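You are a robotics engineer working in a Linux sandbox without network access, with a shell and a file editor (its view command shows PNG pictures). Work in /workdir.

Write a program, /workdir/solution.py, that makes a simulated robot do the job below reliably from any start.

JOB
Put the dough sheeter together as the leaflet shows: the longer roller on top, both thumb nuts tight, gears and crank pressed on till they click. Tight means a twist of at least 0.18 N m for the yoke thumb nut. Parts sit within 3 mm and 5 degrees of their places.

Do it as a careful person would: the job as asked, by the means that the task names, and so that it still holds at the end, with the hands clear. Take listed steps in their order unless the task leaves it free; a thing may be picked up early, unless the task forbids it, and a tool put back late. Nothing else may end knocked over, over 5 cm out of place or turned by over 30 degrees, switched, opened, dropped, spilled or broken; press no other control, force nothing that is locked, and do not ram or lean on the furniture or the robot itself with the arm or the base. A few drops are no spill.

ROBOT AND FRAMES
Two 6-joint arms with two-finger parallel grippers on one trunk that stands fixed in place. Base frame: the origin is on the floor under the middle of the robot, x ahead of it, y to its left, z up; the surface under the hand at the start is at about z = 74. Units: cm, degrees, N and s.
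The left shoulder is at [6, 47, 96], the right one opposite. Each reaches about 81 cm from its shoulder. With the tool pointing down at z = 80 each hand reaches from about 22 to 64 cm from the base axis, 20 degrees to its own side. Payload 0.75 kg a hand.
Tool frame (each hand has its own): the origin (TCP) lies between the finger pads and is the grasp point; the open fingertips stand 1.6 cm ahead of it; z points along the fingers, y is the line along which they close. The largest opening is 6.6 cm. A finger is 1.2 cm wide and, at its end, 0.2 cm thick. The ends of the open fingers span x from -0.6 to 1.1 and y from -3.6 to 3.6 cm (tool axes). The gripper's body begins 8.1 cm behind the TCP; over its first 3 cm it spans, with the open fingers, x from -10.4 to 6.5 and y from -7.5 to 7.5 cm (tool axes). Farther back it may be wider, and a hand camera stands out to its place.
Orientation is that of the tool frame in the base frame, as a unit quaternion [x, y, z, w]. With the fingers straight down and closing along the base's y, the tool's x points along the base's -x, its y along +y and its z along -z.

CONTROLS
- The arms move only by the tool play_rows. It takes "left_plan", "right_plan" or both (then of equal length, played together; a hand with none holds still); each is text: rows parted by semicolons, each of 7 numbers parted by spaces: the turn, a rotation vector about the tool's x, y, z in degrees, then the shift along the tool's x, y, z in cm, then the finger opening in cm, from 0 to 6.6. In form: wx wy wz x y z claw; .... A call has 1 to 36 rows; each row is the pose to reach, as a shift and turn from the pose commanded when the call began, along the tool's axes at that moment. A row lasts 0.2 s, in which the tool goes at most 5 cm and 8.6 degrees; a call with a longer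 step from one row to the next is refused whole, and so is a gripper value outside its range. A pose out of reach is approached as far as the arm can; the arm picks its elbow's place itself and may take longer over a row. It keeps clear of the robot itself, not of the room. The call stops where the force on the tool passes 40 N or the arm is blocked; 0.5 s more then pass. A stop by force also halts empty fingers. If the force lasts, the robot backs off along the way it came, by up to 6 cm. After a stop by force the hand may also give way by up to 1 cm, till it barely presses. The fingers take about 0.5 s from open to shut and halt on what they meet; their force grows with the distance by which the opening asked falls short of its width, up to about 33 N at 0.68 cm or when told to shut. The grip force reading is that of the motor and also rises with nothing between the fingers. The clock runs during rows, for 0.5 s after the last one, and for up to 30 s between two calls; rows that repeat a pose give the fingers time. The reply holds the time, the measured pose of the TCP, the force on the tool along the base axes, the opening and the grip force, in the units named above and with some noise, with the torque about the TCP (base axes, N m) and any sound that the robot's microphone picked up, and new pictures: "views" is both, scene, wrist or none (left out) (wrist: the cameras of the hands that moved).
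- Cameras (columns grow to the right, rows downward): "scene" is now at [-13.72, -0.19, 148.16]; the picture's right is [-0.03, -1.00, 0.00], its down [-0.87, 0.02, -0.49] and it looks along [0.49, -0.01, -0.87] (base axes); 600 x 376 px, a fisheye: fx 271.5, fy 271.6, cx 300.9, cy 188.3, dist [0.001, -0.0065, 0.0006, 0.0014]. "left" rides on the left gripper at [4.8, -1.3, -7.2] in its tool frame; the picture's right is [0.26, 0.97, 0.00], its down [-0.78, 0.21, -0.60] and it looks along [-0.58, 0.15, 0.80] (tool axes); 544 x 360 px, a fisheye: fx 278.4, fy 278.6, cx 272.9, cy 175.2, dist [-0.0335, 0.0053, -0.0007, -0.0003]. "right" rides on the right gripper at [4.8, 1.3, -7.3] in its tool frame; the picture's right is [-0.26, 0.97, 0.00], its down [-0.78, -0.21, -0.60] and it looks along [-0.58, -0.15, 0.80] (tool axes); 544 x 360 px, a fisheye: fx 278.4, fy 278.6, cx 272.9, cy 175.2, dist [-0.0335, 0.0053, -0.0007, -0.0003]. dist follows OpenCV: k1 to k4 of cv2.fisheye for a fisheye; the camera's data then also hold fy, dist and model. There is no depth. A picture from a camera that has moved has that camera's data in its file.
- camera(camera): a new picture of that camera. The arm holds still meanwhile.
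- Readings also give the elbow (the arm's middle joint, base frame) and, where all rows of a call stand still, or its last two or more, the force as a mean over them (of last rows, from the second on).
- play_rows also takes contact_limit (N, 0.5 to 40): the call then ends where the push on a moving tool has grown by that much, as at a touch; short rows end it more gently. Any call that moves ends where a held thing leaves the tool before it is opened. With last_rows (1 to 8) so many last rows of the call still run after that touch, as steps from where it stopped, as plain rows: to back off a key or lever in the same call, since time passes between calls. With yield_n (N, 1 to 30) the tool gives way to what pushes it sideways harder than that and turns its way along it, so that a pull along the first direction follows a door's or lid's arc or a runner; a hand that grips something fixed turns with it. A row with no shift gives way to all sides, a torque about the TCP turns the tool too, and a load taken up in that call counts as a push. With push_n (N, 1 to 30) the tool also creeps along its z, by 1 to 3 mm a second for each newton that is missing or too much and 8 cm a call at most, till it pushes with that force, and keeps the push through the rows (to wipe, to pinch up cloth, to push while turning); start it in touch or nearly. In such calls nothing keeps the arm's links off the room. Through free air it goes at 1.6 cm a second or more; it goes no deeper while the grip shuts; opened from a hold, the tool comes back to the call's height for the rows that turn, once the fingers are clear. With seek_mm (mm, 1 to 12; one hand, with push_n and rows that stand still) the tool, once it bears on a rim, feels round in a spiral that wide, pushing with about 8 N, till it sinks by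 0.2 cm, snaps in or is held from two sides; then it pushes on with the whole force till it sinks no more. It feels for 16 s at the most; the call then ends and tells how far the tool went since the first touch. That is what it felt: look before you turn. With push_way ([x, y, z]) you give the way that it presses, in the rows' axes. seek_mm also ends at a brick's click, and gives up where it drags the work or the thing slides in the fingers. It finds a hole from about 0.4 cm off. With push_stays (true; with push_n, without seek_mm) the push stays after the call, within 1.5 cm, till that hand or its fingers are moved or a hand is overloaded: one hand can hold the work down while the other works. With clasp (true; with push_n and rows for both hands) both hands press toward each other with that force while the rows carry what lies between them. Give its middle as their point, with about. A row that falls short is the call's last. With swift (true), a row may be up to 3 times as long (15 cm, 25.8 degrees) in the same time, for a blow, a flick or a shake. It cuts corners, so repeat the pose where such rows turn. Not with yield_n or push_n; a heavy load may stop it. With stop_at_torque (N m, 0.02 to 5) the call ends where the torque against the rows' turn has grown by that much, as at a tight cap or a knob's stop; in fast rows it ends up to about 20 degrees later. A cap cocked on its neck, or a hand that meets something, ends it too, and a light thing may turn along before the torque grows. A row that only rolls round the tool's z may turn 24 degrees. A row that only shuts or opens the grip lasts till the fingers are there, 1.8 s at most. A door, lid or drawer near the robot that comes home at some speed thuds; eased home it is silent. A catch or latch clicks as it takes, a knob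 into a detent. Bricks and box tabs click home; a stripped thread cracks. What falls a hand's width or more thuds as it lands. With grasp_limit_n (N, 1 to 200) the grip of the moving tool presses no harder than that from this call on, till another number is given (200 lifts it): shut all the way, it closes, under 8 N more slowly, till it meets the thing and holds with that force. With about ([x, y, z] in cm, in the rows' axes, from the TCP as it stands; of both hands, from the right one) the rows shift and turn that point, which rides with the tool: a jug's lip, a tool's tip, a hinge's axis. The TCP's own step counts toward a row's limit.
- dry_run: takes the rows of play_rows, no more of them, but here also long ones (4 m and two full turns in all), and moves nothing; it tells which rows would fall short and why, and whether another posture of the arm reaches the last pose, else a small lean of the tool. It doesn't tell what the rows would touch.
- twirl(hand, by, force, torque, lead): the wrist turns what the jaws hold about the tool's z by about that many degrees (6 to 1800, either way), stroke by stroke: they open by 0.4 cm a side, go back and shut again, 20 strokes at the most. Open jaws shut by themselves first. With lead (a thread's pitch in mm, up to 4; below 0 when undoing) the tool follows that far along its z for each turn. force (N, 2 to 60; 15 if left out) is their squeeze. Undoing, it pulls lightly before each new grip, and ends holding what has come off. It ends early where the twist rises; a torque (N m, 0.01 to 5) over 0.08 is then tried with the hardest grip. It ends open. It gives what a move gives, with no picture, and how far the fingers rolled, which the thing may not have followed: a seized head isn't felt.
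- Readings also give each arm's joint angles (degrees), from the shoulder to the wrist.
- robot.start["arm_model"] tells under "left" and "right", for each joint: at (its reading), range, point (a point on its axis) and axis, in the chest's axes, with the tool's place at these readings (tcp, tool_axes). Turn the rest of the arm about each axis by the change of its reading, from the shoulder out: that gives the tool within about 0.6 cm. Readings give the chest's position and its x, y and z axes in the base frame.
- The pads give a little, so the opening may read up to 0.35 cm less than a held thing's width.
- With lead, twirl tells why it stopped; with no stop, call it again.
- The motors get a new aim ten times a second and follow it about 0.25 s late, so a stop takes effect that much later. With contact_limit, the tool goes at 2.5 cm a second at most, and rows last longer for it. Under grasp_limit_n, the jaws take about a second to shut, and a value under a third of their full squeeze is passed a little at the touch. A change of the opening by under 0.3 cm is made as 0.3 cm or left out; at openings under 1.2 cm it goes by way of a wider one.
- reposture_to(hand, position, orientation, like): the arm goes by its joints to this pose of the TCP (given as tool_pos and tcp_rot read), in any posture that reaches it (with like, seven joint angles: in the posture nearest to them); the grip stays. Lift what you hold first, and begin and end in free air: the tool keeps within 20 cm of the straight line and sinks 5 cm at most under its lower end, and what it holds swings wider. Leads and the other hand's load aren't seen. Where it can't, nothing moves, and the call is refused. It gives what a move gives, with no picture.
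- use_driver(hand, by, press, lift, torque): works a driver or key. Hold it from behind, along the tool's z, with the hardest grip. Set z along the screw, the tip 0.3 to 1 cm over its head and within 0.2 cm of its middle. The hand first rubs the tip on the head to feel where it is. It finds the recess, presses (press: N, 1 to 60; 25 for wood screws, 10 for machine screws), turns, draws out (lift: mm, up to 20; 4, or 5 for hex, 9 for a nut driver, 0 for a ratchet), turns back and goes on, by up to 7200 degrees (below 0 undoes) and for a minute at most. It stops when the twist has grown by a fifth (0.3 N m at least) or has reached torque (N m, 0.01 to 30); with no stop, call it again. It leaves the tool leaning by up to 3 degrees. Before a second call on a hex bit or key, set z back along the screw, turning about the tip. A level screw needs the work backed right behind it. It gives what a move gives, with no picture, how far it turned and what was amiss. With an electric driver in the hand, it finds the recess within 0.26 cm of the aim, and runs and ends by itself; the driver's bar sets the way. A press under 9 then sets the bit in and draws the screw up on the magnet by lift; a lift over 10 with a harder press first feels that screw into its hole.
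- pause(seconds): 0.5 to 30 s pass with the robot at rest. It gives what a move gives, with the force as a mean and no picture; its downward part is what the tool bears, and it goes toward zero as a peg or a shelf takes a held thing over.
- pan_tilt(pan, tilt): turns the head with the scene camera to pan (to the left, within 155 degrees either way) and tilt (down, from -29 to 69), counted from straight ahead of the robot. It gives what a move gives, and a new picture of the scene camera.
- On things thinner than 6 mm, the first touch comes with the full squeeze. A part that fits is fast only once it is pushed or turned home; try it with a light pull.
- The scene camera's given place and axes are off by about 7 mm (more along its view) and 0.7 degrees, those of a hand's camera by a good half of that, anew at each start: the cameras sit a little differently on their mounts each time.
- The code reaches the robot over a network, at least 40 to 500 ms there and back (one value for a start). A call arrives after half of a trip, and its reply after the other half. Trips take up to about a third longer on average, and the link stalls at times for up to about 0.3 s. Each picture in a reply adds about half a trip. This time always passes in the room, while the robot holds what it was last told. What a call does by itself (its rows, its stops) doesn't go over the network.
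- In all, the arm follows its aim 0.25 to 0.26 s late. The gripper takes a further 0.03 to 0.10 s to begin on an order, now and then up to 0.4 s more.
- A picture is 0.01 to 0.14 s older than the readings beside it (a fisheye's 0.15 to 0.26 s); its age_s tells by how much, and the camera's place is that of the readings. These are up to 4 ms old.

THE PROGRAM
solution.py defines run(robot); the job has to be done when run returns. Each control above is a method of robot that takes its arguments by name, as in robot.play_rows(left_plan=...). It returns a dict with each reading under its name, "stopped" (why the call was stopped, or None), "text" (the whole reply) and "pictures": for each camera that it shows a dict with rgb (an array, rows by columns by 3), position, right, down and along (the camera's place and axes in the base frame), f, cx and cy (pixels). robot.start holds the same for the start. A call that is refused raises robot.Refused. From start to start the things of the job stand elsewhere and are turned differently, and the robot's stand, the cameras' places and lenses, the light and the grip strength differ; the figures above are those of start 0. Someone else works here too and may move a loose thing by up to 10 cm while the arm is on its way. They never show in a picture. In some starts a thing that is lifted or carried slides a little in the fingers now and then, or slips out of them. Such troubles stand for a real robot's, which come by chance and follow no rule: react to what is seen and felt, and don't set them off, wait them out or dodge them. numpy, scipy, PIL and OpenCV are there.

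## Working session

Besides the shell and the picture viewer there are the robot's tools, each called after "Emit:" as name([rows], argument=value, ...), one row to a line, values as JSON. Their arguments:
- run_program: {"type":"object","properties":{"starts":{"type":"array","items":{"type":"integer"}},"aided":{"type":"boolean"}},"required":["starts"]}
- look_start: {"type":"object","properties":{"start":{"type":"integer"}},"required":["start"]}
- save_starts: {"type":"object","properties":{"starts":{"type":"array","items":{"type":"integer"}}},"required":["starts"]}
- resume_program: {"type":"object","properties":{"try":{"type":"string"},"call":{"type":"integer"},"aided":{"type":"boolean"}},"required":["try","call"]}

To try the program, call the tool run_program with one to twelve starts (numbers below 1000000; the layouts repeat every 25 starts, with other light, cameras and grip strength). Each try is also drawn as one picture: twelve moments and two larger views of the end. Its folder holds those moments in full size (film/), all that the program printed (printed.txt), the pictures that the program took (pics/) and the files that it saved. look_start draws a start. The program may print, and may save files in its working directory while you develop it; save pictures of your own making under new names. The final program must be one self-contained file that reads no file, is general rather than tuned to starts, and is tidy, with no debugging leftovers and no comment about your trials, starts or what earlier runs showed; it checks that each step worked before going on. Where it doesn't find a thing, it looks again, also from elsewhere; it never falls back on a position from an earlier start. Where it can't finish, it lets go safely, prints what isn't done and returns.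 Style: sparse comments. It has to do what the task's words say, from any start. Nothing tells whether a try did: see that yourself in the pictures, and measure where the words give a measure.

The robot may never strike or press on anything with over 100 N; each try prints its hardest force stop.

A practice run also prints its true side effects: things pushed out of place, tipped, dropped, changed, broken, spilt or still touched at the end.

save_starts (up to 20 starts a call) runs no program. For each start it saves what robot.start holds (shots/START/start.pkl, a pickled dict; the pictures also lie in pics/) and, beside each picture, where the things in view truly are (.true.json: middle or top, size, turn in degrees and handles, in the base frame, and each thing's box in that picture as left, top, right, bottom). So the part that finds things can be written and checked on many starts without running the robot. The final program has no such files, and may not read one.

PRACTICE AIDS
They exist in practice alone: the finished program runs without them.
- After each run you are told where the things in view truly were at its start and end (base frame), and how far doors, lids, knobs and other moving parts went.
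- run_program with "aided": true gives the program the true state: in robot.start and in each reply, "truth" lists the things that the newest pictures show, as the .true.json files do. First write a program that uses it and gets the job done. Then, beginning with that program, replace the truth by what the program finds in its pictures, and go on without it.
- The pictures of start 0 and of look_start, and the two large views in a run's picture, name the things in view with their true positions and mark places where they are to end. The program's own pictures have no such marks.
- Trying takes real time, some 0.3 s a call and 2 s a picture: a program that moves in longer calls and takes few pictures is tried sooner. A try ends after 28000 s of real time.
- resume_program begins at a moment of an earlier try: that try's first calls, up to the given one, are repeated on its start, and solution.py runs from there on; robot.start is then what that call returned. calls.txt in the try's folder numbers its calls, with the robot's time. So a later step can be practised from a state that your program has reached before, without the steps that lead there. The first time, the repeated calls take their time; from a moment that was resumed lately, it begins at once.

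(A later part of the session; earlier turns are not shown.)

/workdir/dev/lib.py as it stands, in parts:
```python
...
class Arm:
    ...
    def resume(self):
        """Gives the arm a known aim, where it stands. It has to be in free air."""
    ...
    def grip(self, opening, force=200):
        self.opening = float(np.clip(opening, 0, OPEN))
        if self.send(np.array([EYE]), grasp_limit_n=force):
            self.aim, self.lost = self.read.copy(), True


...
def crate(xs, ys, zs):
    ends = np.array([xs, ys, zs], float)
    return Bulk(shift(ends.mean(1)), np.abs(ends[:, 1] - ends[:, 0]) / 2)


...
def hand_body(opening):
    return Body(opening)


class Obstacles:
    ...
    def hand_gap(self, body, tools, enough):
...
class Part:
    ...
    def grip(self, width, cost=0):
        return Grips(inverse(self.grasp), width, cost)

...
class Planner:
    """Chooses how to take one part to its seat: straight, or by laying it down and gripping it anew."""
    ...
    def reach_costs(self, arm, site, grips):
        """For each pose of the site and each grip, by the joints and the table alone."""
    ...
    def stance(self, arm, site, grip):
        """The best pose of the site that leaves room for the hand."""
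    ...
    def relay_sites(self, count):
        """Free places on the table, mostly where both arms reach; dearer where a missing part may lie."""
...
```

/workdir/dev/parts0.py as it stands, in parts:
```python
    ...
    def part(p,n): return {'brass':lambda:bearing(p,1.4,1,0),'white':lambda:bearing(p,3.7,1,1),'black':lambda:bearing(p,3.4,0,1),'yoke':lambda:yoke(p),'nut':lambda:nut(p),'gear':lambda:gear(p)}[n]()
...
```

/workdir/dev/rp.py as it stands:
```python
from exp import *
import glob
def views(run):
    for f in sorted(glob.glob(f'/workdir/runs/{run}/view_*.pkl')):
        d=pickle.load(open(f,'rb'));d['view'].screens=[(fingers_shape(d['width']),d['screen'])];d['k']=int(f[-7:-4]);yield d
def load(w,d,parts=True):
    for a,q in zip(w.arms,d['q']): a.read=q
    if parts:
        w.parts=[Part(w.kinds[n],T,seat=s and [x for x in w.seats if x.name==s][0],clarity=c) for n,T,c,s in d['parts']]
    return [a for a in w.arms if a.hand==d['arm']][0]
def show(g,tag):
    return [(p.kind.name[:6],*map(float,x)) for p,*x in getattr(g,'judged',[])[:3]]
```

Emit:
run_program(starts=[26,31,32,36,39,43,47,33,48,49,28,42])

```text
start 26: the program ran to its end; ended at 716 s after 293 calls; force stops 0; side effects: pd yoke is still touched; picture: runs/037_start26/film.png
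truly, at the start (base frame, cm): brass bottom bearing middle [38.8, 27.5, 74.7], turned -12.0 degrees; brass bottom bearing middle [39.9, -17.4, 74.7], turned 58.0 degrees; white middle bearing middle [42.4, -3.2, 75.9], turned -179.0 degrees; white middle bearing middle [44.6, 24.3, 75.9], turned 133.0 degrees; black top bearing middle [46.6, 38.9, 75.7], turned 37.0 degrees; black top bearing middle [63.3, 12.4, 75.7], turned 149.0 degrees; lower sheeter roller middle [57.0, 30.8, 76.6], turned -28.0 degrees; upper sheeter roller middle [63.4, 26.5, 76.6], turned 152.0 degrees; green sheeter yoke middle [51.8, -20.4, 74.5], turned -156.0 degrees; yoke thumb nut middle [58.9, -36.9, 74.6], turned 127.0 degrees; yoke thumb nut middle [52.8, -32.1, 74.6], turned -1.0 degrees; white sheeter gear middle [40.9, -29.4, 75.1], turned -159.0 degrees; red sheeter gear middle [62.5, -50.2, 75.1], turned 66.0 degrees; sheeter crank middle [63.8, -25.6, 75.0], turned 41.0 degrees; roller rest middle [60.8, 29.8, 74.7], turned -118.0 degrees
truly, at the end (base frame, cm): brass bottom bearing middle [55.0, 2.4, 80.9], turned 90.0 degrees; brass bottom bearing middle [55.0, -12.4, 80.9], turned 90.0 degrees; white middle bearing middle [55.0, -12.4, 83.5], turned 90.0 degrees; white middle bearing middle [55.0, 2.4, 83.5], turned 90.0 degrees; black top bearing middle [55.0, 2.4, 87.0], turned 90.0 degrees; black top bearing middle [55.0, -12.4, 87.0], turned 90.0 degrees; lower sheeter roller middle [55.0, -6.1, 81.6], turned 0.0 degrees; upper sheeter roller middle [55.1, -6.7, 85.3], turned 0.0 degrees; green sheeter yoke middle [65.9, -16.7, 78.7], turned 149.0 degrees; green sheeter yoke middle [55.1, 2.5, 89.3], turned 90.0 degrees; yoke thumb nut middle [58.9, -36.9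, 74.6], turned 127.0 degrees; yoke thumb nut middle [52.8, -32.1, 74.6], turned -1.0 degrees; white sheeter gear middle [40.9, -29.4, 75.1], turned -159.0 degrees; red sheeter gear middle [62.5, -50.2, 75.1], turned 66.0 degrees; sheeter crank middle [63.8, -25.6, 75.0], turned 41.0 degrees; dough sheeter leaflet middle [88.6, -1.1, 87.3], turned -107.0 degrees
SETBACK right top bearing the fingers did not get round the top bearing call 232
SETBACK right yoke there is no place to take the yoke to call 293
SETBACK right yoke there is no place to take the yoke to call 293
SETBACK right yoke there is no place to take the yoke to call 293
SETBACK right yoke there is no place to take the yoke to call 293
SETBACK right yoke there is no place to take the yoke to call 293
SETBACK right yoke there is no place to take the yoke to call 293
SETBACK right yoke there is no place to take the yoke to call 293
FAILED Setback('there is no place to take the yoke to') call 293
SETBACK there is no place to lay the yoke down call 293
SETBACK there is no place to lay the yoke down call 293
SETBACK there is no place to lay the yoke down call 293
SETBACK there is no place to lay the yoke down call 293
NOT CLEAR Setback('there is no place to lay the yoke down')
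t 715.5 cpu 83 views 77 MB 216

start 31: the program ran to its end; ended at 1533 s after 665 calls; force stops 0; side effects: none; picture: runs/037_start31/film.png
truly, at the start (base frame, cm): brass bottom bearing middle [29.4, 39.0, 74.7], turned -30.0 degrees; brass bottom bearing middle [30.0, 46.4, 74.7], turned -77.0 degrees; white middle bearing middle [30.5, -5.6, 75.9], turned -84.0 degrees; white middle bearing middle [51.1, 19.7, 75.9], turned 86.0 degrees; black top bearing middle [37.2, 25.5, 75.7], turned -46.0 degrees; black top bearing middle [47.2, 25.0, 75.7], turned -148.0 degrees; lower sheeter roller middle [44.9, 41.9, 76.6], turned 8.0 degrees; upper sheeter roller middle [52.6, 42.3, 76.6], turned -172.0 degrees; green sheeter yoke middle [54.4, -38.8, 74.5], turned -11.0 degrees; green sheeter yoke middle [54.7, -13.5, 74.5], turned 156.0 degrees; yoke thumb nut middle [31.4, -15.5, 74.6], turned -33.0 degrees; yoke thumb nut middle [50.7, -31.5, 74.6], turned 89.0 degrees; white sheeter gear middle [51.0, -21.7, 75.1], turned -177.0 degrees; red sheeter gear middle [37.1, -28.5, 75.1], turned 76.0 degrees; sheeter crank middle [41.0, -8.4, 75.0], turned 49.0 degrees; roller rest middle [48.6, 43.4, 74.7], turned -82.0 degrees
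truly, at the end (base frame, cm): brass bottom bearing middle [40.0, 2.6, 80.9], turned 90.0 degrees; white middle bearing middle [40.0, 2.6, 83.5], turned 90.0 degrees; black top bearing middle [40.0, 2.6, 87.0], turned 90.0 degrees; lower sheeter roller middle [40.0, 9.0, 81.6], turned 0.0 degrees; upper sheeter roller middle [40.0, 8.3, 85.3], turned 180.0 degrees; green sheeter yoke middle [40.0, 17.4, 89.3], turned -90.0 degrees; green sheeter yoke middle [39.9, 2.6, 89.3], turned 90.0 degrees; yoke thumb nut middle [37.3, 17.4, 90.4], turned 49.0 degrees; yoke thumb nut middle [37.3, 2.6, 90.4], turned 67.0 degrees; red sheeter gear middle [40.0, 0.2, 85.3], turned 180.0 degrees; sheeter crank middle [41.4, -3.9, 82.7], turned 0.0 degrees; roller rest middle [48.6, 43.4, 74.7], turned -82.0 degrees
SETBACK white gear the fingers did not get round the white gear call 586
DONE
t 1533.0 cpu 100 views 108 MB 207

start 32: the program ran to its end; ended at 1606 s after 644 calls; force stops 0; side effects: none; picture: runs/037_start32/film.png
truly, at the start (base frame, cm): brass bottom bearing middle [23.0, 42.3, 74.7], turned -58.0 degrees; white middle bearing middle [27.3, 60.0, 75.9], turned -63.0 degrees; white middle bearing middle [24.8, 34.5, 75.9], turned -93.0 degrees; black top bearing middle [29.9, 22.8, 75.7], turned -62.0 degrees; black top bearing middle [54.0, 30.2, 75.7], turned -87.0 degrees; lower sheeter roller middle [37.2, 46.8, 76.6], turned 11.0 degrees; upper sheeter roller middle [44.9, 47.5, 76.6], turned -169.0 degrees; green sheeter yoke middle [28.6, -11.0, 74.5], turned 146.0 degrees; green sheeter yoke middle [45.3, 0.3, 74.5], turned 159.0 degrees; yoke thumb nut middle [37.1, 0.3, 74.6], turned -6.0 degrees; yoke thumb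 nut middle [26.1, -1.5, 74.6], turned 48.0 degrees; white sheeter gear middle [42.0, -22.0, 75.1], turned 3.0 degrees; red sheeter gear middle [28.4, 8.2, 75.1], turned 33.0 degrees; sheeter crank middle [50.3, -13.0, 75.0], turned 115.0 degrees; roller rest middle [40.8, 48.4, 74.7], turned -79.0 degrees
truly, at the end (base frame, cm): brass bottom bearing middle [40.0, 12.6, 80.9], turned -90.0 degrees; white middle bearing middle [40.0, 12.6, 83.5], turned -90.0 degrees; black top bearing middle [40.0, 12.6, 87.0], turned -90.0 degrees; black top bearing middle [40.0, 27.5, 87.0], turned -90.0 degrees; lower sheeter roller middle [40.0, 19.1, 81.6], turned 0.0 degrees; upper sheeter roller middle [40.0, 18.3, 85.3], turned 0.0 degrees; green sheeter yoke middle [40.1, 27.3, 89.3], turned 90.0 degrees; green sheeter yoke middle [40.1, 12.5, 89.3], turned 90.0 degrees; yoke thumb nut middle [37.3, 12.6, 90.4], turned 21.0 degrees; yoke thumb nut middle [37.3, 27.4, 90.4], turned 119.0 degrees; white sheeter gear middle [40.0, 10.2, 81.6], turned -180.0 degrees; red sheeter gear middle [40.0, 10.2, 85.3], turned 0.0 degrees; sheeter crank middle [41.5, 6.1, 87.9], turned 0.0 degrees; roller rest middle [41.1, 48.5, 74.7], turned -79.0 degrees
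SETBACK right bottom bearing rm stopped: stopped in row 8 (left hand): the held thing left the tool call 134
SETBACK white gear the white gear does not go in call 524
SETBACK white gear the white gear does not go in call 530
SETBACK white gear the white gear does not go in call 538
SETBACK white gear the white gear does not go in call 544
DONE
t 1605.8 cpu 99 views 114 MB 214

start 36: the program ran to its end; ended at 723 s after 220 calls; force stops 0; side effects: pd low is still touched; picture: runs/037_start36/film.png
truly, at the start (base frame, cm): brass bottom bearing middle [49.4, 11.5, 74.7], turned 56.0 degrees; brass bottom bearing middle [23.9, 18.5, 74.7], turned 42.0 degrees; white middle bearing middle [25.2, -4.6, 75.9], turned 27.0 degrees; white middle bearing middle [28.3, 49.9, 75.9], turned 99.0 degrees; black top bearing middle [24.2, 31.5, 75.7], turned -140.0 degrees; black top bearing middle [22.3, 49.2, 75.7], turned -20.0 degrees; lower sheeter roller middle [34.2, 32.5, 76.6], turned 7.0 degrees; upper sheeter roller middle [41.9, 32.7, 76.6], turned -173.0 degrees; green sheeter yoke middle [23.7, 3.8, 74.5], turned 168.0 degrees; green sheeter yoke middle [51.4, -39.6, 74.5], turned -21.0 degrees; yoke thumb nut middle [47.4, -15.9, 74.6], turned -91.0 degrees; yoke thumb nut middle [55.5, -18.7, 74.6], turned -79.0 degrees; white sheeter gear middle [41.6, -26.1, 75.1], turned -81.0 degrees; red sheeter gear middle [38.9, -40.3, 75.1], turned 145.0 degrees; sheeter crank middle [34.3, -15.5, 75.0], turned 53.0 degrees; roller rest middle [37.9, 33.9, 74.7], turned -83.0 degrees
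truly, at the end (base frame, cm): brass bottom bearing middle [52.1, 19.2, 79.8], turned -58.0 degrees; brass bottom bearing middle [35.0, 12.4, 80.9], turned 91.0 degrees; white middle bearing middle [25.2, -4.6, 75.9], turned 27.0 degrees; white middle bearing middle [28.3, 49.9, 75.9], turned 99.0 degrees; black top bearing middle [24.2, 31.5, 75.7], turned -140.0 degrees; black top bearing middle [22.3, 49.2, 75.7], turned -20.0 degrees; lower sheeter roller middle [34.2, 32.5, 76.6], turned 7.0 degrees; upper sheeter roller middle [41.9, 32.7, 76.6], turned -173.0 degrees; green sheeter yoke middle [23.7, 3.8, 74.5], turned 168.0 degrees; green sheeter yoke middle [51.4, -39.6, 74.5], turned -21.0 degrees; yoke thumb nut middle [47.4, -15.9, 74.6], turned -91.0 degrees; yoke thumb nut middle [55.5, -18.7, 74.6], turned -79.0 degrees; white sheeter gear middle [41.6, -26.1, 75.1], turned -81.0 degrees; red sheeter gear middle [38.9, -40.3, 75.1], turned 145.0 degrees; sheeter crank middle [34.3, -15.5, 75.0], turned 53.0 degrees; roller rest middle [37.9, 33.9, 74.7], turned -83.0 degrees
SETBACK right bottom bearing there is no place to take the bottom bearing to call 220
SETBACK right bottom bearing there is no place to take the bottom bearing to call 220
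SETBACK right bottom bearing there is no place to take the bottom bearing to call 220
SETBACK right bottom bearing there is no place to take the bottom bearing to call 220
SETBACK right bottom bearing there is no place to take the bottom bearing to call 220
SETBACK right bottom bearing there is no place to take the bottom bearing to call 220
SETBACK right bottom bearing there is no place to take the bottom bearing to call 220
FAILED Setback('there is no place to take the bottom bearing to') call 220
SETBACK there is no place to lay the bottom bearing down call 220
SETBACK there is no place to lay the bottom bearing down call 220
SETBACK there is no place to lay the bottom bearing down call 220
SETBACK there is no place to lay the bottom bearing down call 220
NOT CLEAR Setback('there is no place to lay the bottom bearing down')
t 722.2 cpu 155 views 66 MB 208

start 39: the program ran to its end; ended at 850 s after 291 calls; force stops 0; side effects: pd yoke is still touched; picture: runs/037_start39/film.png
truly, at the start (base frame, cm): brass bottom bearing middle [33.3, -15.1, 74.7], turned 67.0 degrees; brass bottom bearing middle [54.7, 19.5, 74.7], turned 14.0 degrees; white middle bearing middle [33.5, 33.0, 75.9], turned 42.0 degrees; white middle bearing middle [35.8, 40.3, 75.9], turned -34.0 degrees; black top bearing middle [39.0, 20.7, 75.7], turned 104.0 degrees; black top bearing middle [59.8, 21.3, 75.7], turned -11.0 degrees; lower sheeter roller middle [48.9, 37.1, 76.6], turned 6.0 degrees; upper sheeter roller middle [56.6, 37.2, 76.6], turned -174.0 degrees; green sheeter yoke middle [63.8, 5.0, 74.5], turned 8.0 degrees; green sheeter yoke middle [66.7, -28.5, 74.5], turned 32.0 degrees; yoke thumb nut middle [59.1, -17.0, 74.6], turned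 129.0 degrees; yoke thumb nut middle [59.7, -3.6, 74.6], turned 23.0 degrees; white sheeter gear middle [28.9, -29.7, 75.1], turned 151.0 degrees; red sheeter gear middle [48.8, -9.0, 75.1], turned 10.0 degrees; sheeter crank middle [50.7, -29.1, 75.0], turned 10.0 degrees
truly, at the end (base frame, cm): black top bearing middle [45.0, 12.3, 87.0], turned 90.0 degrees; black top bearing middle [45.0, -2.5, 87.0], turned 90.0 degrees; lower sheeter roller middle [45.1, 4.0, 81.6], turned 0.0 degrees; upper sheeter roller middle [45.0, 3.1, 85.3], turned 0.0 degrees; green sheeter yoke middle [64.9, -27.5, 79.1], turned 47.0 degrees; yoke thumb nut middle [59.1, -17.0, 74.6], turned 129.0 degrees; white sheeter gear middle [28.9, -29.7, 75.1], turned 151.0 degrees; red sheeter gear middle [48.8, -9.0, 75.1], turned 10.0 degrees; sheeter crank middle [50.7, -29.1, 75.0], turned 10.0 degrees; dough sheeter leaflet middle [81.8, 6.8, 87.3], turned -76.0 degrees; roller rest middle [52.4, 38.4, 74.7], turned -84.0 degrees
SETBACK left yoke there is no place to take the yoke to call 291
SETBACK left yoke there is no place to take the yoke to call 291
SETBACK left yoke there is no place to take the yoke to call 291
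SETBACK left yoke there is no place to take the yoke to call 291
SETBACK left yoke there is no place to take the yoke to call 291
SETBACK left yoke there is no place to take the yoke to call 291
SETBACK left yoke there is no place to take the yoke to call 291
FAILED Setback('there is no place to take the yoke to') call 291
SETBACK there is no place to lay the yoke down call 291
SETBACK there is no place to lay the yoke down call 291
SETBACK there is no place to lay the yoke down call 291
SETBACK there is no place to lay the yoke down call 291
NOT CLEAR Setback('there is no place to lay the yoke down')
t 849.8 cpu 127 views 81 MB 215

start 43: the program ran to its end; ended at 2381 s after 846 calls; force stops 0; side effects: none; picture: runs/037_start43/film.png
truly, at the start (base frame, cm): brass bottom bearing middle [48.0, 31.5, 74.7], turned -74.0 degrees; brass bottom bearing middle [38.9, -5.6, 74.7], turned -67.0 degrees; white middle bearing middle [36.8, 6.1, 75.9], turned 37.0 degrees; white middle bearing middle [47.4, 6.1, 75.9], turned -66.0 degrees; black top bearing middle [38.6, 26.4, 75.7], turned 96.0 degrees; black top bearing middle [61.3, 3.1, 75.7], turned -46.0 degrees; lower sheeter roller middle [53.6, 18.8, 76.6], turned -1.0 degrees; upper sheeter roller middle [61.3, 17.9, 76.6], turned 179.0 degrees; green sheeter yoke middle [55.6, -32.4, 74.5], turned 173.0 degrees; green sheeter yoke middle [42.4, -42.8, 74.5], turned 122.0 degrees; yoke thumb nut middle [44.9, -34.3, 74.6], turned -36.0 degrees; yoke thumb nut middle [73.1, -38.7, 74.6], turned 62.0 degrees; white sheeter gear middle [37.0, -22.4, 75.1], turned -120.0 degrees; red sheeter gear middle [37.8, -35.7, 75.1], turned 94.0 degrees; roller rest middle [57.5, 19.6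, 74.7], turned -91.0 degrees
truly, at the end (base frame, cm): lower sheeter roller middle [50.0, -10.9, 81.6], turned 0.0 degrees; upper sheeter roller middle [50.0, -11.9, 85.3], turned 0.0 degrees; green sheeter yoke middle [50.1, -17.4, 89.3], turned 90.0 degrees; green sheeter yoke middle [50.1, -2.5, 89.3], turned -90.0 degrees; yoke thumb nut middle [47.3, -17.4, 90.4], turned 47.0 degrees; yoke thumb nut middle [47.3, -2.6, 90.4], turned 127.0 degrees
SETBACK left bottom bearing m stopped: stopped in row 7 (right hand): the held thing left the tool call 80
SETBACK right bottom bearing no bottom bearing was found call 165
  push crank [ 64.5  -11.96  75.01] 7.94 True ('right', array([ 0.94, -7.  ]), array([ 65.56, -18.03,  75.01])) call 387
SETBACK left thumb nut the left thumb nut is not tight call 609
  push crank [ 64.46 -11.94  75.01] 0 False None call 844
  push crank [ 64.46 -11.94  75.01] 0 False None call 844
  push crank [ 64.46 -11.94  75.01] 0 False None call 844
  push crank [ 64.46 -11.94  75.01] 0 False None call 844
SETBACK crank the crank cannot be reached call 844
SETBACK crank the crank cannot be reached call 844
SETBACK crank the crank cannot be reached call 844
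SETBACK crank the crank cannot be reached call 844
SETBACK crank the crank cannot be reached call 844
SETBACK crank the crank cannot be reached call 844
SETBACK crank the crank cannot be reached call 844
FAILED Setback('the crank cannot be reached') call 844
t 2381.0 cpu 325 views 165 MB 226

start 47: the program ran to its end; ended at 335 s after 116 calls; force stops 0; side effects: pd low is still touched; picture: runs/037_start47/film.png
truly, at the start (base frame, cm): brass bottom bearing middle [24.1, -4.6, 74.7], turned -77.0 degrees; brass bottom bearing middle [53.6, -6.3, 74.7], turned 92.0 degrees; white middle bearing middle [24.2, 7.0, 75.9], turned 173.0 degrees; white middle bearing middle [27.2, 40.1, 75.9], turned 120.0 degrees; black top bearing middle [30.7, 21.5, 75.7], turned -77.0 degrees; black top bearing middle [30.3, 0.2, 75.7], turned 44.0 degrees; lower sheeter roller middle [43.9, 35.4, 76.6], turned -33.0 degrees; upper sheeter roller middle [50.0, 30.6, 76.6], turned 147.0 degrees; green sheeter yoke middle [36.3, -25.5, 74.5], turned -20.0 degrees; green sheeter yoke middle [30.4, -45.4, 74.5], turned 146.0 degrees; yoke thumb nut middle [54.6, -43.8, 74.6], turned -55.0 degrees; yoke thumb nut middle [41.5, -16.2, 74.6], turned 108.0 degrees; white sheeter gear middle [50.1, -14.8, 75.1], turned -139.0 degrees; red sheeter gear middle [32.3, -16.7, 75.1], turned 107.0 degrees; sheeter crank middle [42.3, -39.5, 75.0], turned -108.0 degrees; roller rest middle [47.6, 34.1, 74.7], turned -123.0 degrees
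truly, at the end (base frame, cm): brass bottom bearing middle [40.0, 7.4, 80.9], turned 90.0 degrees; brass bottom bearing middle [28.9, -11.9, 79.5], turned -25.0 degrees; white middle bearing middle [24.2, 7.0, 75.9], turned 173.0 degrees; white middle bearing middle [27.2, 40.1, 75.9], turned 120.0 degrees; black top bearing middle [30.7, 21.5, 75.7], turned -77.0 degrees; black top bearing middle [30.3, 0.2, 75.7], turned 44.0 degrees; lower sheeter roller middle [43.9, 35.4, 76.6], turned -33.0 degrees; upper sheeter roller middle [50.0, 30.6, 76.6], turned 147.0 degrees; green sheeter yoke middle [36.3, -25.5, 74.5], turned -20.0 degrees; green sheeter yoke middle [30.4, -45.4, 74.5], turned 146.0 degrees; yoke thumb nut middle [41.5, -16.2, 74.6], turned 108.0 degrees; white sheeter gear middle [50.1, -14.8, 75.1], turned -139.0 degrees; red sheeter gear middle [32.3, -16.7, 75.1], turned 107.0 degrees; sheeter crank middle [42.3, -39.5, 75.0], turned -108.0 degrees; roller rest middle [47.6, 34.1, 74.7], turned -123.0 degrees
SETBACK right bottom bearing there is no place to take the bottom bearing to call 116
SETBACK right bottom bearing there is no place to take the bottom bearing to call 116
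SETBACK right bottom bearing there is no place to take the bottom bearing to call 116
SETBACK right bottom bearing there is no place to take the bottom bearing to call 116
SETBACK right bottom bearing there is no place to take the bottom bearing to call 116
SETBACK right bottom bearing there is no place to take the bottom bearing to call 116
SETBACK right bottom bearing there is no place to take the bottom bearing to call 116
FAILED Setback('there is no place to take the bottom bearing to') call 116
SETBACK there is no place to lay the bottom bearing down call 116
SETBACK there is no place to lay the bottom bearing down call 116
SETBACK there is no place to lay the bottom bearing down call 116
SETBACK there is no place to lay the bottom bearing down call 116
NOT CLEAR Setback('there is no place to lay the bottom bearing down')
t 334.2 cpu 85 views 34 MB 213

start 33: the program ran to its end; ended at 1035 s after 357 calls; force stops 0; side effects: pd yoke is still touched; picture: runs/037_start33/film.png
truly, at the start (base frame, cm): brass bottom bearing middle [38.3, 14.5, 74.7], turned 152.0 degrees; brass bottom bearing middle [28.4, -6.4, 74.7], turned 124.0 degrees; white middle bearing middle [27.7, 39.1, 75.9], turned 57.0 degrees; white middle bearing middle [40.1, 36.2, 75.9], turned -74.0 degrees; black top bearing middle [27.2, 25.2, 75.7], turned -137.0 degrees; black top bearing middle [46.6, 12.7, 75.7], turned 51.0 degrees; lower sheeter roller middle [54.9, 21.8, 76.6], turned 2.0 degrees; upper sheeter roller middle [62.6, 21.3, 76.6], turned -178.0 degrees; green sheeter yoke middle [39.3, -31.2, 74.5], turned 126.0 degrees; yoke thumb nut middle [61.3, -41.2, 74.6], turned -73.0 degrees; yoke thumb nut middle [66.8, -9.9, 74.6], turned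 -160.0 degrees; white sheeter gear middle [42.0, -21.1, 75.1], turned -75.0 degrees; red sheeter gear middle [31.1, -29.2, 75.1], turned -72.0 degrees; sheeter crank middle [35.9, -44.1, 75.0], turned -135.0 degrees; roller rest middle [58.7, 22.9, 74.7], turned -88.0 degrees
truly, at the end (base frame, cm): brass bottom bearing middle [45.0, 7.4, 80.9], turned -90.0 degrees; white middle bearing middle [45.0, 7.3, 83.5], turned -90.0 degrees; black top bearing middle [45.0, 7.3, 87.0], turned 90.0 degrees; black top bearing middle [45.0, -7.4, 87.0], turned -90.0 degrees; lower sheeter roller middle [45.0, -1.0, 81.6], turned 0.0 degrees; upper sheeter roller middle [45.0, -1.9, 85.3], turned 0.0 degrees; green sheeter yoke middle [60.0, -9.2, 78.2], turned -15.0 degrees; green sheeter yoke middle [45.0, 7.3, 89.3], turned 90.0 degrees; yoke thumb nut middle [61.3, -41.2, 74.6], turned -73.0 degrees; yoke thumb nut middle [66.8, -9.9, 74.6], turned -160.0 degrees; white sheeter gear middle [42.0, -21.1, 75.1], turned -75.0 degrees; red sheeter gear middle [31.1, -29.2, 75.1], turned -72.0 degrees; sheeter crank middle [35.9, -44.1, 75.0], turned -135.0 degrees; dough sheeter leaflet middle [82.7, -0.4, 87.3], turned -89.0 degrees; roller rest middle [58.9, 22.9, 74.7], turned -88.0 degrees
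  push yoke [60.91 -2.03 74.5 ] 5.04 True ('left', array([ 1.51, -3.81]), array([61.4 , -5.53, 74.5 ])) call 277
  push yoke [60.91 -2.03 74.5 ] 4.72 False ('left', array([ 2.45, -4.29]), array([61.07, -5.46, 74.5 ])) call 296
  push yoke [61.06 -4.85 74.5 ] 1.71 False ('left', array([ 0.53, -2.85]), array([61.09, -5.99, 74.5 ])) call 307
  push yoke [61.28 -5.71 74.5 ] 1.91 False ('left', array([ 1.84, -1.97]), array([61.32, -7.1 , 74.5 ])) call 314
SETBACK right yoke there is no place to take the yoke to call 357
SETBACK right yoke there is no place to take the yoke to call 357
SETBACK right yoke there is no place to take the yoke to call 357
SETBACK right yoke there is no place to take the yoke to call 357
SETBACK right yoke there is no place to take the yoke to call 357
SETBACK right yoke there is no place to take the yoke to call 357
SETBACK right yoke there is no place to take the yoke to call 357
FAILED Setback('there is no place to take the yoke to') call 357
SETBACK there is no place to lay the yoke down call 357
SETBACK there is no place to lay the yoke down call 357
SETBACK there is no place to lay the yoke down call 357
SETBACK there is no place to lay the yoke down call 357
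NOT CLEAR Setback('there is no place to lay the yoke down')
t 1034.9 cpu 183 views 108 MB 205

start 48: the program ran to its end; ended at 4332 s after 1195 calls; force stops 0; side effects: none; picture: runs/037_start48/film.png
truly, at the start (base frame, cm): brass bottom bearing middle [30.2, -13.9, 74.7], turned 18.0 degrees; brass bottom bearing middle [31.4, -27.1, 74.7], turned -66.0 degrees; white middle bearing middle [41.9, 31.5, 75.9], turned -96.0 degrees; white middle bearing middle [38.7, 18.7, 75.9], turned -130.0 degrees; black top bearing middle [29.4, 21.3, 75.7], turned 4.0 degrees; black top bearing middle [63.7, -1.0, 75.7], turned -175.0 degrees; lower sheeter roller middle [52.2, 14.2, 76.6], turned 11.0 degrees; upper sheeter roller middle [59.9, 14.9, 76.6], turned -169.0 degrees; green sheeter yoke middle [61.9, -45.8, 74.5], turned 61.0 degrees; green sheeter yoke middle [64.0, -25.1, 74.5], turned 169.0 degrees; yoke thumb nut middle [56.8, -29.0, 74.6], turned 3.0 degrees; white sheeter gear middle [42.9, -42.0, 75.1], turned 29.0 degrees; red sheeter gear middle [47.3, -33.5, 75.1], turned -55.0 degrees; sheeter crank middle [30.0, -46.5, 75.0], turned 170.0 degrees; roller rest middle [55.8, 15.8, 74.7], turned -79.0 degrees
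truly, at the end (base frame, cm): brass bottom bearing middle [45.0, -7.6, 80.9], turned 90.0 degrees; brass bottom bearing middle [45.0, -22.4, 80.9], turned 90.0 degrees; white middle bearing middle [45.0, -7.6, 83.5], turned -90.0 degrees; white middle bearing middle [45.0, -22.4, 83.5], turned -90.0 degrees; black top bearing middle [45.0, -7.6, 87.0], turned -90.0 degrees; black top bearing middle [45.0, -22.5, 87.0], turned -90.0 degrees; lower sheeter roller middle [45.0, -16.0, 81.6], turned 0.0 degrees; upper sheeter roller middle [45.0, -16.8, 85.3], turned 0.0 degrees; green sheeter yoke middle [45.0, -7.7, 89.3], turned 90.0 degrees; green sheeter yoke middle [45.0, -22.4, 89.3], turned -92.0 degrees; yoke thumb nut middle [42.3, -22.4, 90.4], turned -172.0 degrees; yoke thumb nut middle [42.3, -7.6, 90.4], turned -9.0 degrees; white sheeter gear middle [42.9, -42.0, 75.1], turned 29.0 degrees; red sheeter gear middle [47.3, -33.5, 75.1], turned -55.0 degrees; sheeter crank middle [30.0, -46.5, 75.0], turned 170.0 degrees
  push top bearing [64.08 -1.19 75.7 ] 6.1 True ('left', array([-8.28, -1.34]), array([57.07, -1.29, 75.7 ])) call 313
  push top bearing [64.08 -1.19 75.7 ] 7.27 False ('left', array([-9.11, -1.67]), array([56.37, -0.79, 75.7 ])) call 336
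SETBACK left thumb nut m stopped: stopped in row 8 (right hand): the held thing left the tool call 440
SETBACK right thumb nut the right thumb nut is not tight call 640
SETBACK right thumb nut the right thumb nut is not tight call 724
SETBACK right thumb nut the right thumb nut is not tight call 812
SETBACK right thumb nut the right thumb nut is not tight call 917
SETBACK right thumb nut the right thumb nut is not tight call 1014
SETBACK right thumb nut the right thumb nut is not tight call 1105
SETBACK right thumb nut the right thumb nut is not tight call 1194
FAILED Setback('the right thumb nut is not tight') call 1194
t 4331.9 cpu 207 views 136 MB 211

start 49: the program ran to its end; ended at 1737 s after 650 calls; force stops 0; side effects: none; picture: runs/037_start49/film.png
truly, at the start (base frame, cm): brass bottom bearing middle [51.2, 20.5, 74.7], turned 91.0 degrees; brass bottom bearing middle [21.7, 49.6, 74.7], turned -90.0 degrees; white middle bearing middle [32.4, 38.8, 75.9], turned 111.0 degrees; white middle bearing middle [27.7, 30.2, 75.9], turned 18.0 degrees; black top bearing middle [28.0, 14.7, 75.7], turned 57.0 degrees; black top bearing middle [23.7, 38.0, 75.7], turned 33.0 degrees; lower sheeter roller middle [46.8, 42.1, 76.6], turned 20.0 degrees; upper sheeter roller middle [54.3, 44.0, 76.6], turned -160.0 degrees; green sheeter yoke middle [54.7, 7.5, 74.5], turned 34.0 degrees; green sheeter yoke middle [51.5, -18.4, 74.5], turned 117.0 degrees; yoke thumb nut middle [36.4, -7.5, 74.6], turned -53.0 degrees; yoke thumb nut middle [48.1, -9.3, 74.6], turned 23.0 degrees; white sheeter gear middle [35.2, -16.8, 75.1], turned 66.0 degrees; red sheeter gear middle [26.0, -4.1, 75.1], turned 81.0 degrees; sheeter crank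 middle [43.2, -31.6, 75.0], turned -115.0 degrees; roller rest middle [50.1, 44.3, 74.7], turned -70.0 degrees
truly, at the end (base frame, cm): brass bottom bearing middle [40.0, 2.6, 80.9], turned -90.0 degrees; white middle bearing middle [40.0, 2.6, 83.5], turned -90.0 degrees; black top bearing middle [40.0, 2.6, 87.0], turned -90.0 degrees; lower sheeter roller middle [40.0, 9.1, 81.6], turned 0.0 degrees; upper sheeter roller middle [40.0, 8.3, 85.3], turned 180.0 degrees; green sheeter yoke middle [40.0, 17.3, 89.3], turned 90.0 degrees; green sheeter yoke middle [39.9, 2.5, 89.3], turned -90.0 degrees; yoke thumb nut middle [37.3, 17.4, 90.4], turned 39.0 degrees; yoke thumb nut middle [37.3, 2.6, 90.4], turned -11.0 degrees; white sheeter gear middle [40.0, 0.2, 81.6], turned 0.0 degrees; red sheeter gear middle [40.0, 0.3, 85.3], turned 180.0 degrees; sheeter crank middle [39.9, -3.9, 82.3], turned 179.0 degrees; roller rest middle [50.1, 44.2, 74.7], turned -71.0 degrees
  push yoke [54.39  7.43 74.5 ] 4.47 True ('left', array([-1.76, 10.77]), array([52.42, 13.54, 74.5 ])) call 251
  push yoke [54.39  7.43 74.5 ] 3.38 False ('left', array([ 2.43, 10.39]), array([59.16, 11.21, 74.5 ])) call 273
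  push yoke [54.39  7.43 74.5 ] 4.16 False ('left', array([3.58, 7.25]), array([56.62, 12.45, 74.5 ])) call 276
  push yoke [57.26 12.5  74.5 ] 9.52 False ('left', array([-0.63,  9.48]), array([58.  , 20.19, 74.5 ])) call 287
SETBACK crank m stopped: stopped in row 8 (right hand): the held thing left the tool call 616
DONE
t 1737.2 cpu 151 views 122 MB 220

start 28: the program ran to its end; ended at 490 s after 144 calls; force stops 0; side effects: pd yoke is still touched; picture: runs/037_start28/film.png
truly, at the start (base frame, cm): brass bottom bearing middle [33.6, 6.4, 74.7], turned -162.0 degrees; brass bottom bearing middle [60.2, 8.6, 74.7], turned 63.0 degrees; white middle bearing middle [32.8, -1.3, 75.9], turned -161.0 degrees; white middle bearing middle [35.1, 14.6, 75.9], turned -11.0 degrees; black top bearing middle [44.6, 37.1, 75.7], turned 152.0 degrees; black top bearing middle [34.1, 34.5, 75.7], turned -118.0 degrees; lower sheeter roller middle [51.8, 33.9, 76.6], turned -10.0 degrees; upper sheeter roller middle [59.3, 31.8, 76.6], turned 170.0 degrees; green sheeter yoke middle [54.2, -31.7, 74.5], turned -61.0 degrees; green sheeter yoke middle [34.7, -13.3, 74.5], turned 32.0 degrees; yoke thumb nut middle [43.0, -32.5, 74.6], turned -82.0 degrees; yoke thumb nut middle [60.6, -37.6, 74.6], turned -69.0 degrees; white sheeter gear middle [53.3, -17.2, 75.1], turned 6.0 degrees; red sheeter gear middle [34.8, -30.6, 75.1], turned -85.0 degrees; sheeter crank middle [46.9, -45.2, 75.0], turned 175.0 degrees; roller rest middle [55.8, 34.1, 74.7], turned -100.0 degrees
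truly, at the end (base frame, cm): brass bottom bearing middle [50.0, 7.4, 80.9], turned -91.0 degrees; brass bottom bearing middle [55.7, 14.0, 74.7], turned 26.0 degrees; white middle bearing middle [32.8, -1.3, 75.9], turned -161.0 degrees; white middle bearing middle [35.1, 14.6, 75.9], turned -11.0 degrees; black top bearing middle [44.6, 37.1, 75.7], turned 152.0 degrees; black top bearing middle [34.1, 34.5, 75.7], turned -118.0 degrees; lower sheeter roller middle [51.8, 33.9, 76.6], turned -10.0 degrees; upper sheeter roller middle [59.3, 31.8, 76.6], turned 170.0 degrees; green sheeter yoke middle [54.2, -31.7, 74.5], turned -61.0 degrees; green sheeter yoke middle [28.4, 50.9, 102.3], turned 5.0 degrees; yoke thumb nut middle [43.0, -32.5, 74.6], turned -82.0 degrees; yoke thumb nut middle [60.6, -37.6, 74.6], turned -69.0 degrees; white sheeter gear middle [53.3, -17.2, 75.1], turned 6.0 degrees; red sheeter gear middle [34.8, -30.6, 75.1], turned -85.0 degrees; sheeter crank middle [46.9, -45.2, 75.0], turned 175.0 degrees; roller rest middle [55.8, 34.1, 74.7], turned -100.0 degrees
  push bottom bearing [60.54  8.74 74.7 ] 10.45 True ('left', array([-4.25, 10.04]), array([60.83, 15.91, 74.7 ])) call 106
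  push bottom bearing [60.54  8.74 74.7 ] 11.95 False ('left', array([-5.99,  5.04]), array([55.44, 13.  , 74.7 ])) call 129
SETBACK right bottom bearing there is no place to lay the yoke down call 144
SETBACK right bottom bearing there is no place to lay the yoke down call 144
SETBACK right bottom bearing there is no place to lay the yoke down call 144
SETBACK right bottom bearing there is no place to lay the yoke down call 144
SETBACK right bottom bearing there is no place to lay the yoke down call 144
SETBACK right bottom bearing there is no place to lay the yoke down call 144
SETBACK right bottom bearing there is no place to lay the yoke down call 144
FAILED Setback('there is no place to lay the yoke down') call 144
SETBACK there is no place to lay the yoke down call 144
SETBACK there is no place to lay the yoke down call 144
SETBACK there is no place to lay the yoke down call 144
SETBACK there is no place to lay the yoke down call 144
NOT CLEAR Setback('there is no place to lay the yoke down')
t 488.9 cpu 96 views 50 MB 211

start 42: the program ran to its end; ended at 533 s after 207 calls; force stops 0; side effects: pd mid is still touched; picture: runs/037_start42/film.png
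truly, at the start (base frame, cm): brass bottom bearing middle [31.2, -10.9, 74.7], turned 118.0 degrees; brass bottom bearing middle [53.9, -17.5, 74.7], turned 91.0 degrees; white middle bearing middle [53.8, 0.8, 75.9], turned -113.0 degrees; white middle bearing middle [31.4, 5.2, 75.9], turned -19.0 degrees; black top bearing middle [36.8, 5.8, 75.7], turned 9.0 degrees; black top bearing middle [29.8, -5.6, 75.7], turned -99.0 degrees; lower sheeter roller middle [44.0, 19.4, 76.6], turned -2.0 degrees; upper sheeter roller middle [51.6, 18.5, 76.6], turned 178.0 degrees; green sheeter yoke middle [41.7, -28.7, 74.5], turned -92.0 degrees; green sheeter yoke middle [22.9, -13.1, 74.5], turned 168.0 degrees; yoke thumb nut middle [35.7, -57.2, 74.6], turned 26.0 degrees; yoke thumb nut middle [54.5, -29.8, 74.6], turned -71.0 degrees; white sheeter gear middle [45.6, -35.8, 75.1], turned -53.0 degrees; red sheeter gear middle [48.1, -57.0, 75.1], turned 14.0 degrees; sheeter crank middle [33.8, -39.1, 75.0], turned -63.0 degrees; roller rest middle [47.8, 20.3, 74.7], turned -92.0 degrees
truly, at the end (base frame, cm): white middle bearing middle [52.4, 2.5, 80.8], turned -108.0 degrees; black top bearing middle [36.8, 5.8, 75.7], turned 9.0 degrees; black top bearing middle [29.8, -5.6, 75.7], turned -99.0 degrees; lower sheeter roller middle [40.0, -11.0, 81.6], turned 0.0 degrees; upper sheeter roller middle [51.6, 18.5, 76.6], turned 178.0 degrees; green sheeter yoke middle [41.7, -28.7, 74.5], turned -92.0 degrees; green sheeter yoke middle [22.9, -13.1, 74.5], turned 168.0 degrees; yoke thumb nut middle [35.7, -57.2, 74.6], turned 26.0 degrees; yoke thumb nut middle [54.5, -29.8, 74.6], turned -71.0 degrees; white sheeter gear middle [45.6, -35.8, 75.1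], turned -53.0 degrees; red sheeter gear middle [48.1, -57.0, 75.1], turned 14.0 degrees; sheeter crank middle [33.8, -39.1, 75.0], turned -63.0 degrees; dough sheeter leaflet middle [69.8, -0.1, 87.3], turned -94.0 degrees; roller rest middle [47.8, 20.3, 74.7], turned -92.0 degrees
SETBACK right middle bearing there is no place to take the middle bearing to call 207
SETBACK right middle bearing there is no place to take the middle bearing to call 207
SETBACK right middle bearing there is no place to take the middle bearing to call 207
SETBACK right middle bearing there is no place to take the middle bearing to call 207
SETBACK right middle bearing there is no place to take the middle bearing to call 207
SETBACK right middle bearing there is no place to take the middle bearing to call 207
SETBACK right middle bearing there is no place to take the middle bearing to call 207
FAILED Setback('there is no place to take the middle bearing to') call 207
SETBACK there is no place to lay the middle bearing down call 207
SETBACK there is no place to lay the middle bearing down call 207
SETBACK there is no place to lay the middle bearing down call 207
SETBACK there is no place to lay the middle bearing down call 207
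NOT CLEAR Setback('there is no place to lay the middle bearing down')
t 532.9 cpu 140 views 59 MB 213
```

```bash
cd /workdir; for s in 26 36 39 47 33 28 42; do echo == $s; grep -B7 -m1 "no place" runs/037_start$s/log.txt | cut -c1-200; done
```

```text
== 26
right yoke cost 38.98 right relay [ 66.89 -14.65  74.5 ] t 693.9 call 285
  [view 76 table]
  hover [ 0.02  0.12 -0.01 -0.04  0.06 -0.29] 12.29 16
  at part [ 0.09  0.01  0.02 -0.37 -0.09 -0.04] open 5.15
  width 1.71 of 2.75 z [ 0.32  0.61 -0.73] [3.9 0.5 1.6]
  [view 77 hold]
  hold SLID [ 0.01 -0.01 -0.    0.03 -0.07 -0.06] q 0.11 | loose [-0.72  0.09 -0.16 -0.92 35.88 -0.2 ] 0.35
SETBACK right yoke there is no place to take the yoke to call 293
== 36
right bottom bearing cost 22.25 left relay [50.68 16.14 75.15] t 700.5 call 213
  [view 65 table]
  hover [-0.06 -0.02 -0.    0.01  0.   -0.81] 9.89 16
  at part [-0.13  0.01 -0.09 -0.21  0.15  0.01] open 6.0
  width 3.32 of 3.6 z [-0.44 -0.56 -0.7 ] [-2.1  1.1  3.1]
  [view 66 hold]
  hold  [ 0.03 -0.01 -0.01 -0.09 -0.17  0.06] q 0.51 | loose [ 0.03 -0.01 -0.02 -0.28 -0.51 -0.01] 0.51
SETBACK right bottom bearing there is no place to take the bottom bearing to call 220
== 39
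left yoke cost 34.53 right relay [ 66.28 -29.01  74.5 ] t 816.0 call 282
  [view 80 table]
  hover [-0.06  0.05 -0.    0.02 -0.04 -0.07] 13.09 15
  at part [-0.07  0.02  0.03 -0.16 -0.06  0.19] open 4.9
  width 1.71 of 2.5 z [ 0.39 -0.3  -0.87] [-0.7  0.   1.9]
  [view 81 hold]
  hold SLID [-0.    0.01 -0.    0.01  0.   -0.2 ] q 0.2 | loose [-0.18 -0.03 -0.25 -0.63 95.84 -3.68] 0.46
SETBACK left yoke there is no place to take the yoke to call 291
== 47
right bottom bearing cost 19.8 right relay [28.4  -8.19 75.15] t 321.2 call 109
  [view 33 table]
  hover [ 0.02 -0.03 -0.   -0.02 -0.   -0.06] 9.98 16
  at part [-0.02  0.11  0.06  0.54  0.19  0.32] open 6.0
  width 3.4 of 3.6 z [-0.06  0.71 -0.7 ] [-0.7 -1.6  2.9]
  [view 34 hold]
  hold  [ 0.04  0.05  0.    0.08 -0.14 -0.36] q 0.52 | loose [ 0.02  0.04  0.03  0.3  -0.54 -0.34] 0.53
SETBACK right bottom bearing there is no place to take the bottom bearing to call 116
== 33
right yoke cost 35.43 right relay [61.29 -6.8  74.5 ] t 1006.8 call 348
  [view 107 table]
  hover [-0.08 -0.07 -0.01 -0.1   0.01 -0.05] 13.01 16
  at part [-0.08 -0.03  0.1   0.1  -0.07 -0.05] open 5.15
  width 1.71 of 2.75 z [ 0.2   0.72 -0.66] [-5.6 -3.2  3.6]
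  [view 108 hold]
  hold SLID [ 0.02 -0.04 -0.   -0.27 -0.09  0.02] q 0.28 | loose [  -0.76   -0.03   -0.39   -2.21 -176.22   -2.34] 0.58
SETBACK right yoke there is no place to take the yoke to call 357
== 28
  push bottom bearing [60.54  8.74 74.7 ] 11.95 False ('left', array([-5.99,  5.04]), array([55.44, 13.  , 74.7 ])) call 129
  [view 44 hold]
  hold  [-0.09  0.   -0.   -0.05 -0.24 -0.11] q 0.59 | loose [-0.19  0.02  0.2  -0.23 -0.84 -0.25] 0.63
  behind [-0.03  0.17 -0.02  0.23 -0.14  0.12] [-3.8  1.   0.9]
  pushed [-0.08 -0.02 -0.06  0.15  0.03 -0.23] [ 3.7 -2.1 -4.2]
  [view 46 hold]
  hold  [-0.02 -0.    0.   -0.05 -0.22 -0.11] q 0.61 | loose [-0.13  0.02  0.28 -0.27 -0.99 -0.36] 0.65
SETBACK right bottom bearing there is no place to lay the yoke down call 144
== 42
right middle bearing cost 33.78 left relay [54.04  1.23 75.85] t 503.7 call 195
  [view 58 table]
  hover [-0.05 -0.07  0.    0.05 -0.02  0.15] 10.33 16
  at part [-0.11 -0.19 -0.03 -0.3  -0.19 -0.51] open 5.4
  width 2.26 of 3.0 z [ 0.31 -0.35 -0.88] [0.3 0.7 0.7]
  [view 59 hold]
  hold  [ 0.07  0.03  0.    0.03 -0.05 -0.21] q 0.32 | loose [   0.43    0.01   -0.06   -0.07 -161.35   -1.43] 0.35
SETBACK right middle bearing there is no place to take the middle bearing to call 207
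```

```bash
cd /workdir/dev; cat > h13.py <<'E'
from rp import *
lib.say=lambda *a:None
for s in (26,36,39,47,33,28,42):
    run=f'037_start{s}';ck=max(glob.glob(f'../runs/{run}/ck_s*.pkl'),key=lambda f:int(f.split('_s')[-1][:-4]))
    w=resume(ck[8:],None);d=[d for d in views(run) if d['held']][-1];arm=load(w,d);part=w.parts[d['held'][0]];part.grasp=d['held'][1];w.held={arm:part}
    pl=Planner(w,part);held=part.grip(d['width']);sites=pl.relay_sites(60)
    rc=[pl.reach_costs(arm,x,held.tools[None]).min() for x in sites]
    body=hand_body(round(held.widths+SPARE,1))
    tab=Obstacles([crate((-50,150),(-150,150),(-10,0))])
    print(s,part.kind.name,d['width'],'sites',len(sites),'reach',np.isfinite(rc).sum(),'self gap',part.kind.solid.hand_gap(body,held.tools[None],1).round(2),'table gap',[tab.hand_gap(body,r@part.kind.turns@held.tools,1).max().round(2) for r in part.kind.rests],'ok',sum(pl.stance(arm,x,held).pose is not None for x in sites))
E
python h13.py
```

```text
26 yoke 1.71 sites 60 reach 22 self gap [0.] table gap [np.float64(0.22), np.float64(-5.05)] ok 0
36 bottom bearing 3.32 sites 60 reach 14 self gap [0.24] table gap [np.float64(0.03), np.float64(0.02), np.float64(-5.21), np.float64(-5.44)] ok 0
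39 yoke 1.71 sites 60 reach 34 self gap [0.08] table gap [np.float64(0.26), np.float64(-5.4)] ok 20
47 bottom bearing 3.4 sites 60 reach 6 self gap [0.32] table gap [np.float64(-0.04), np.float64(0.15), np.float64(-5.14), np.float64(-5.45)] ok 1
33 yoke 1.71 sites 60 reach 34 self gap [0.11] table gap [np.float64(0.29), np.float64(-5.44)] ok 29
28 yoke 1.72 sites 51 reach 23 self gap [0.27] table gap [np.float64(0.07), np.float64(-5.19)] ok 0
42 middle bearing 2.26 sites 60 reach 37 self gap [0.04] table gap [np.float64(0.68), np.float64(-5.12), np.float64(0.09)] ok 22
```

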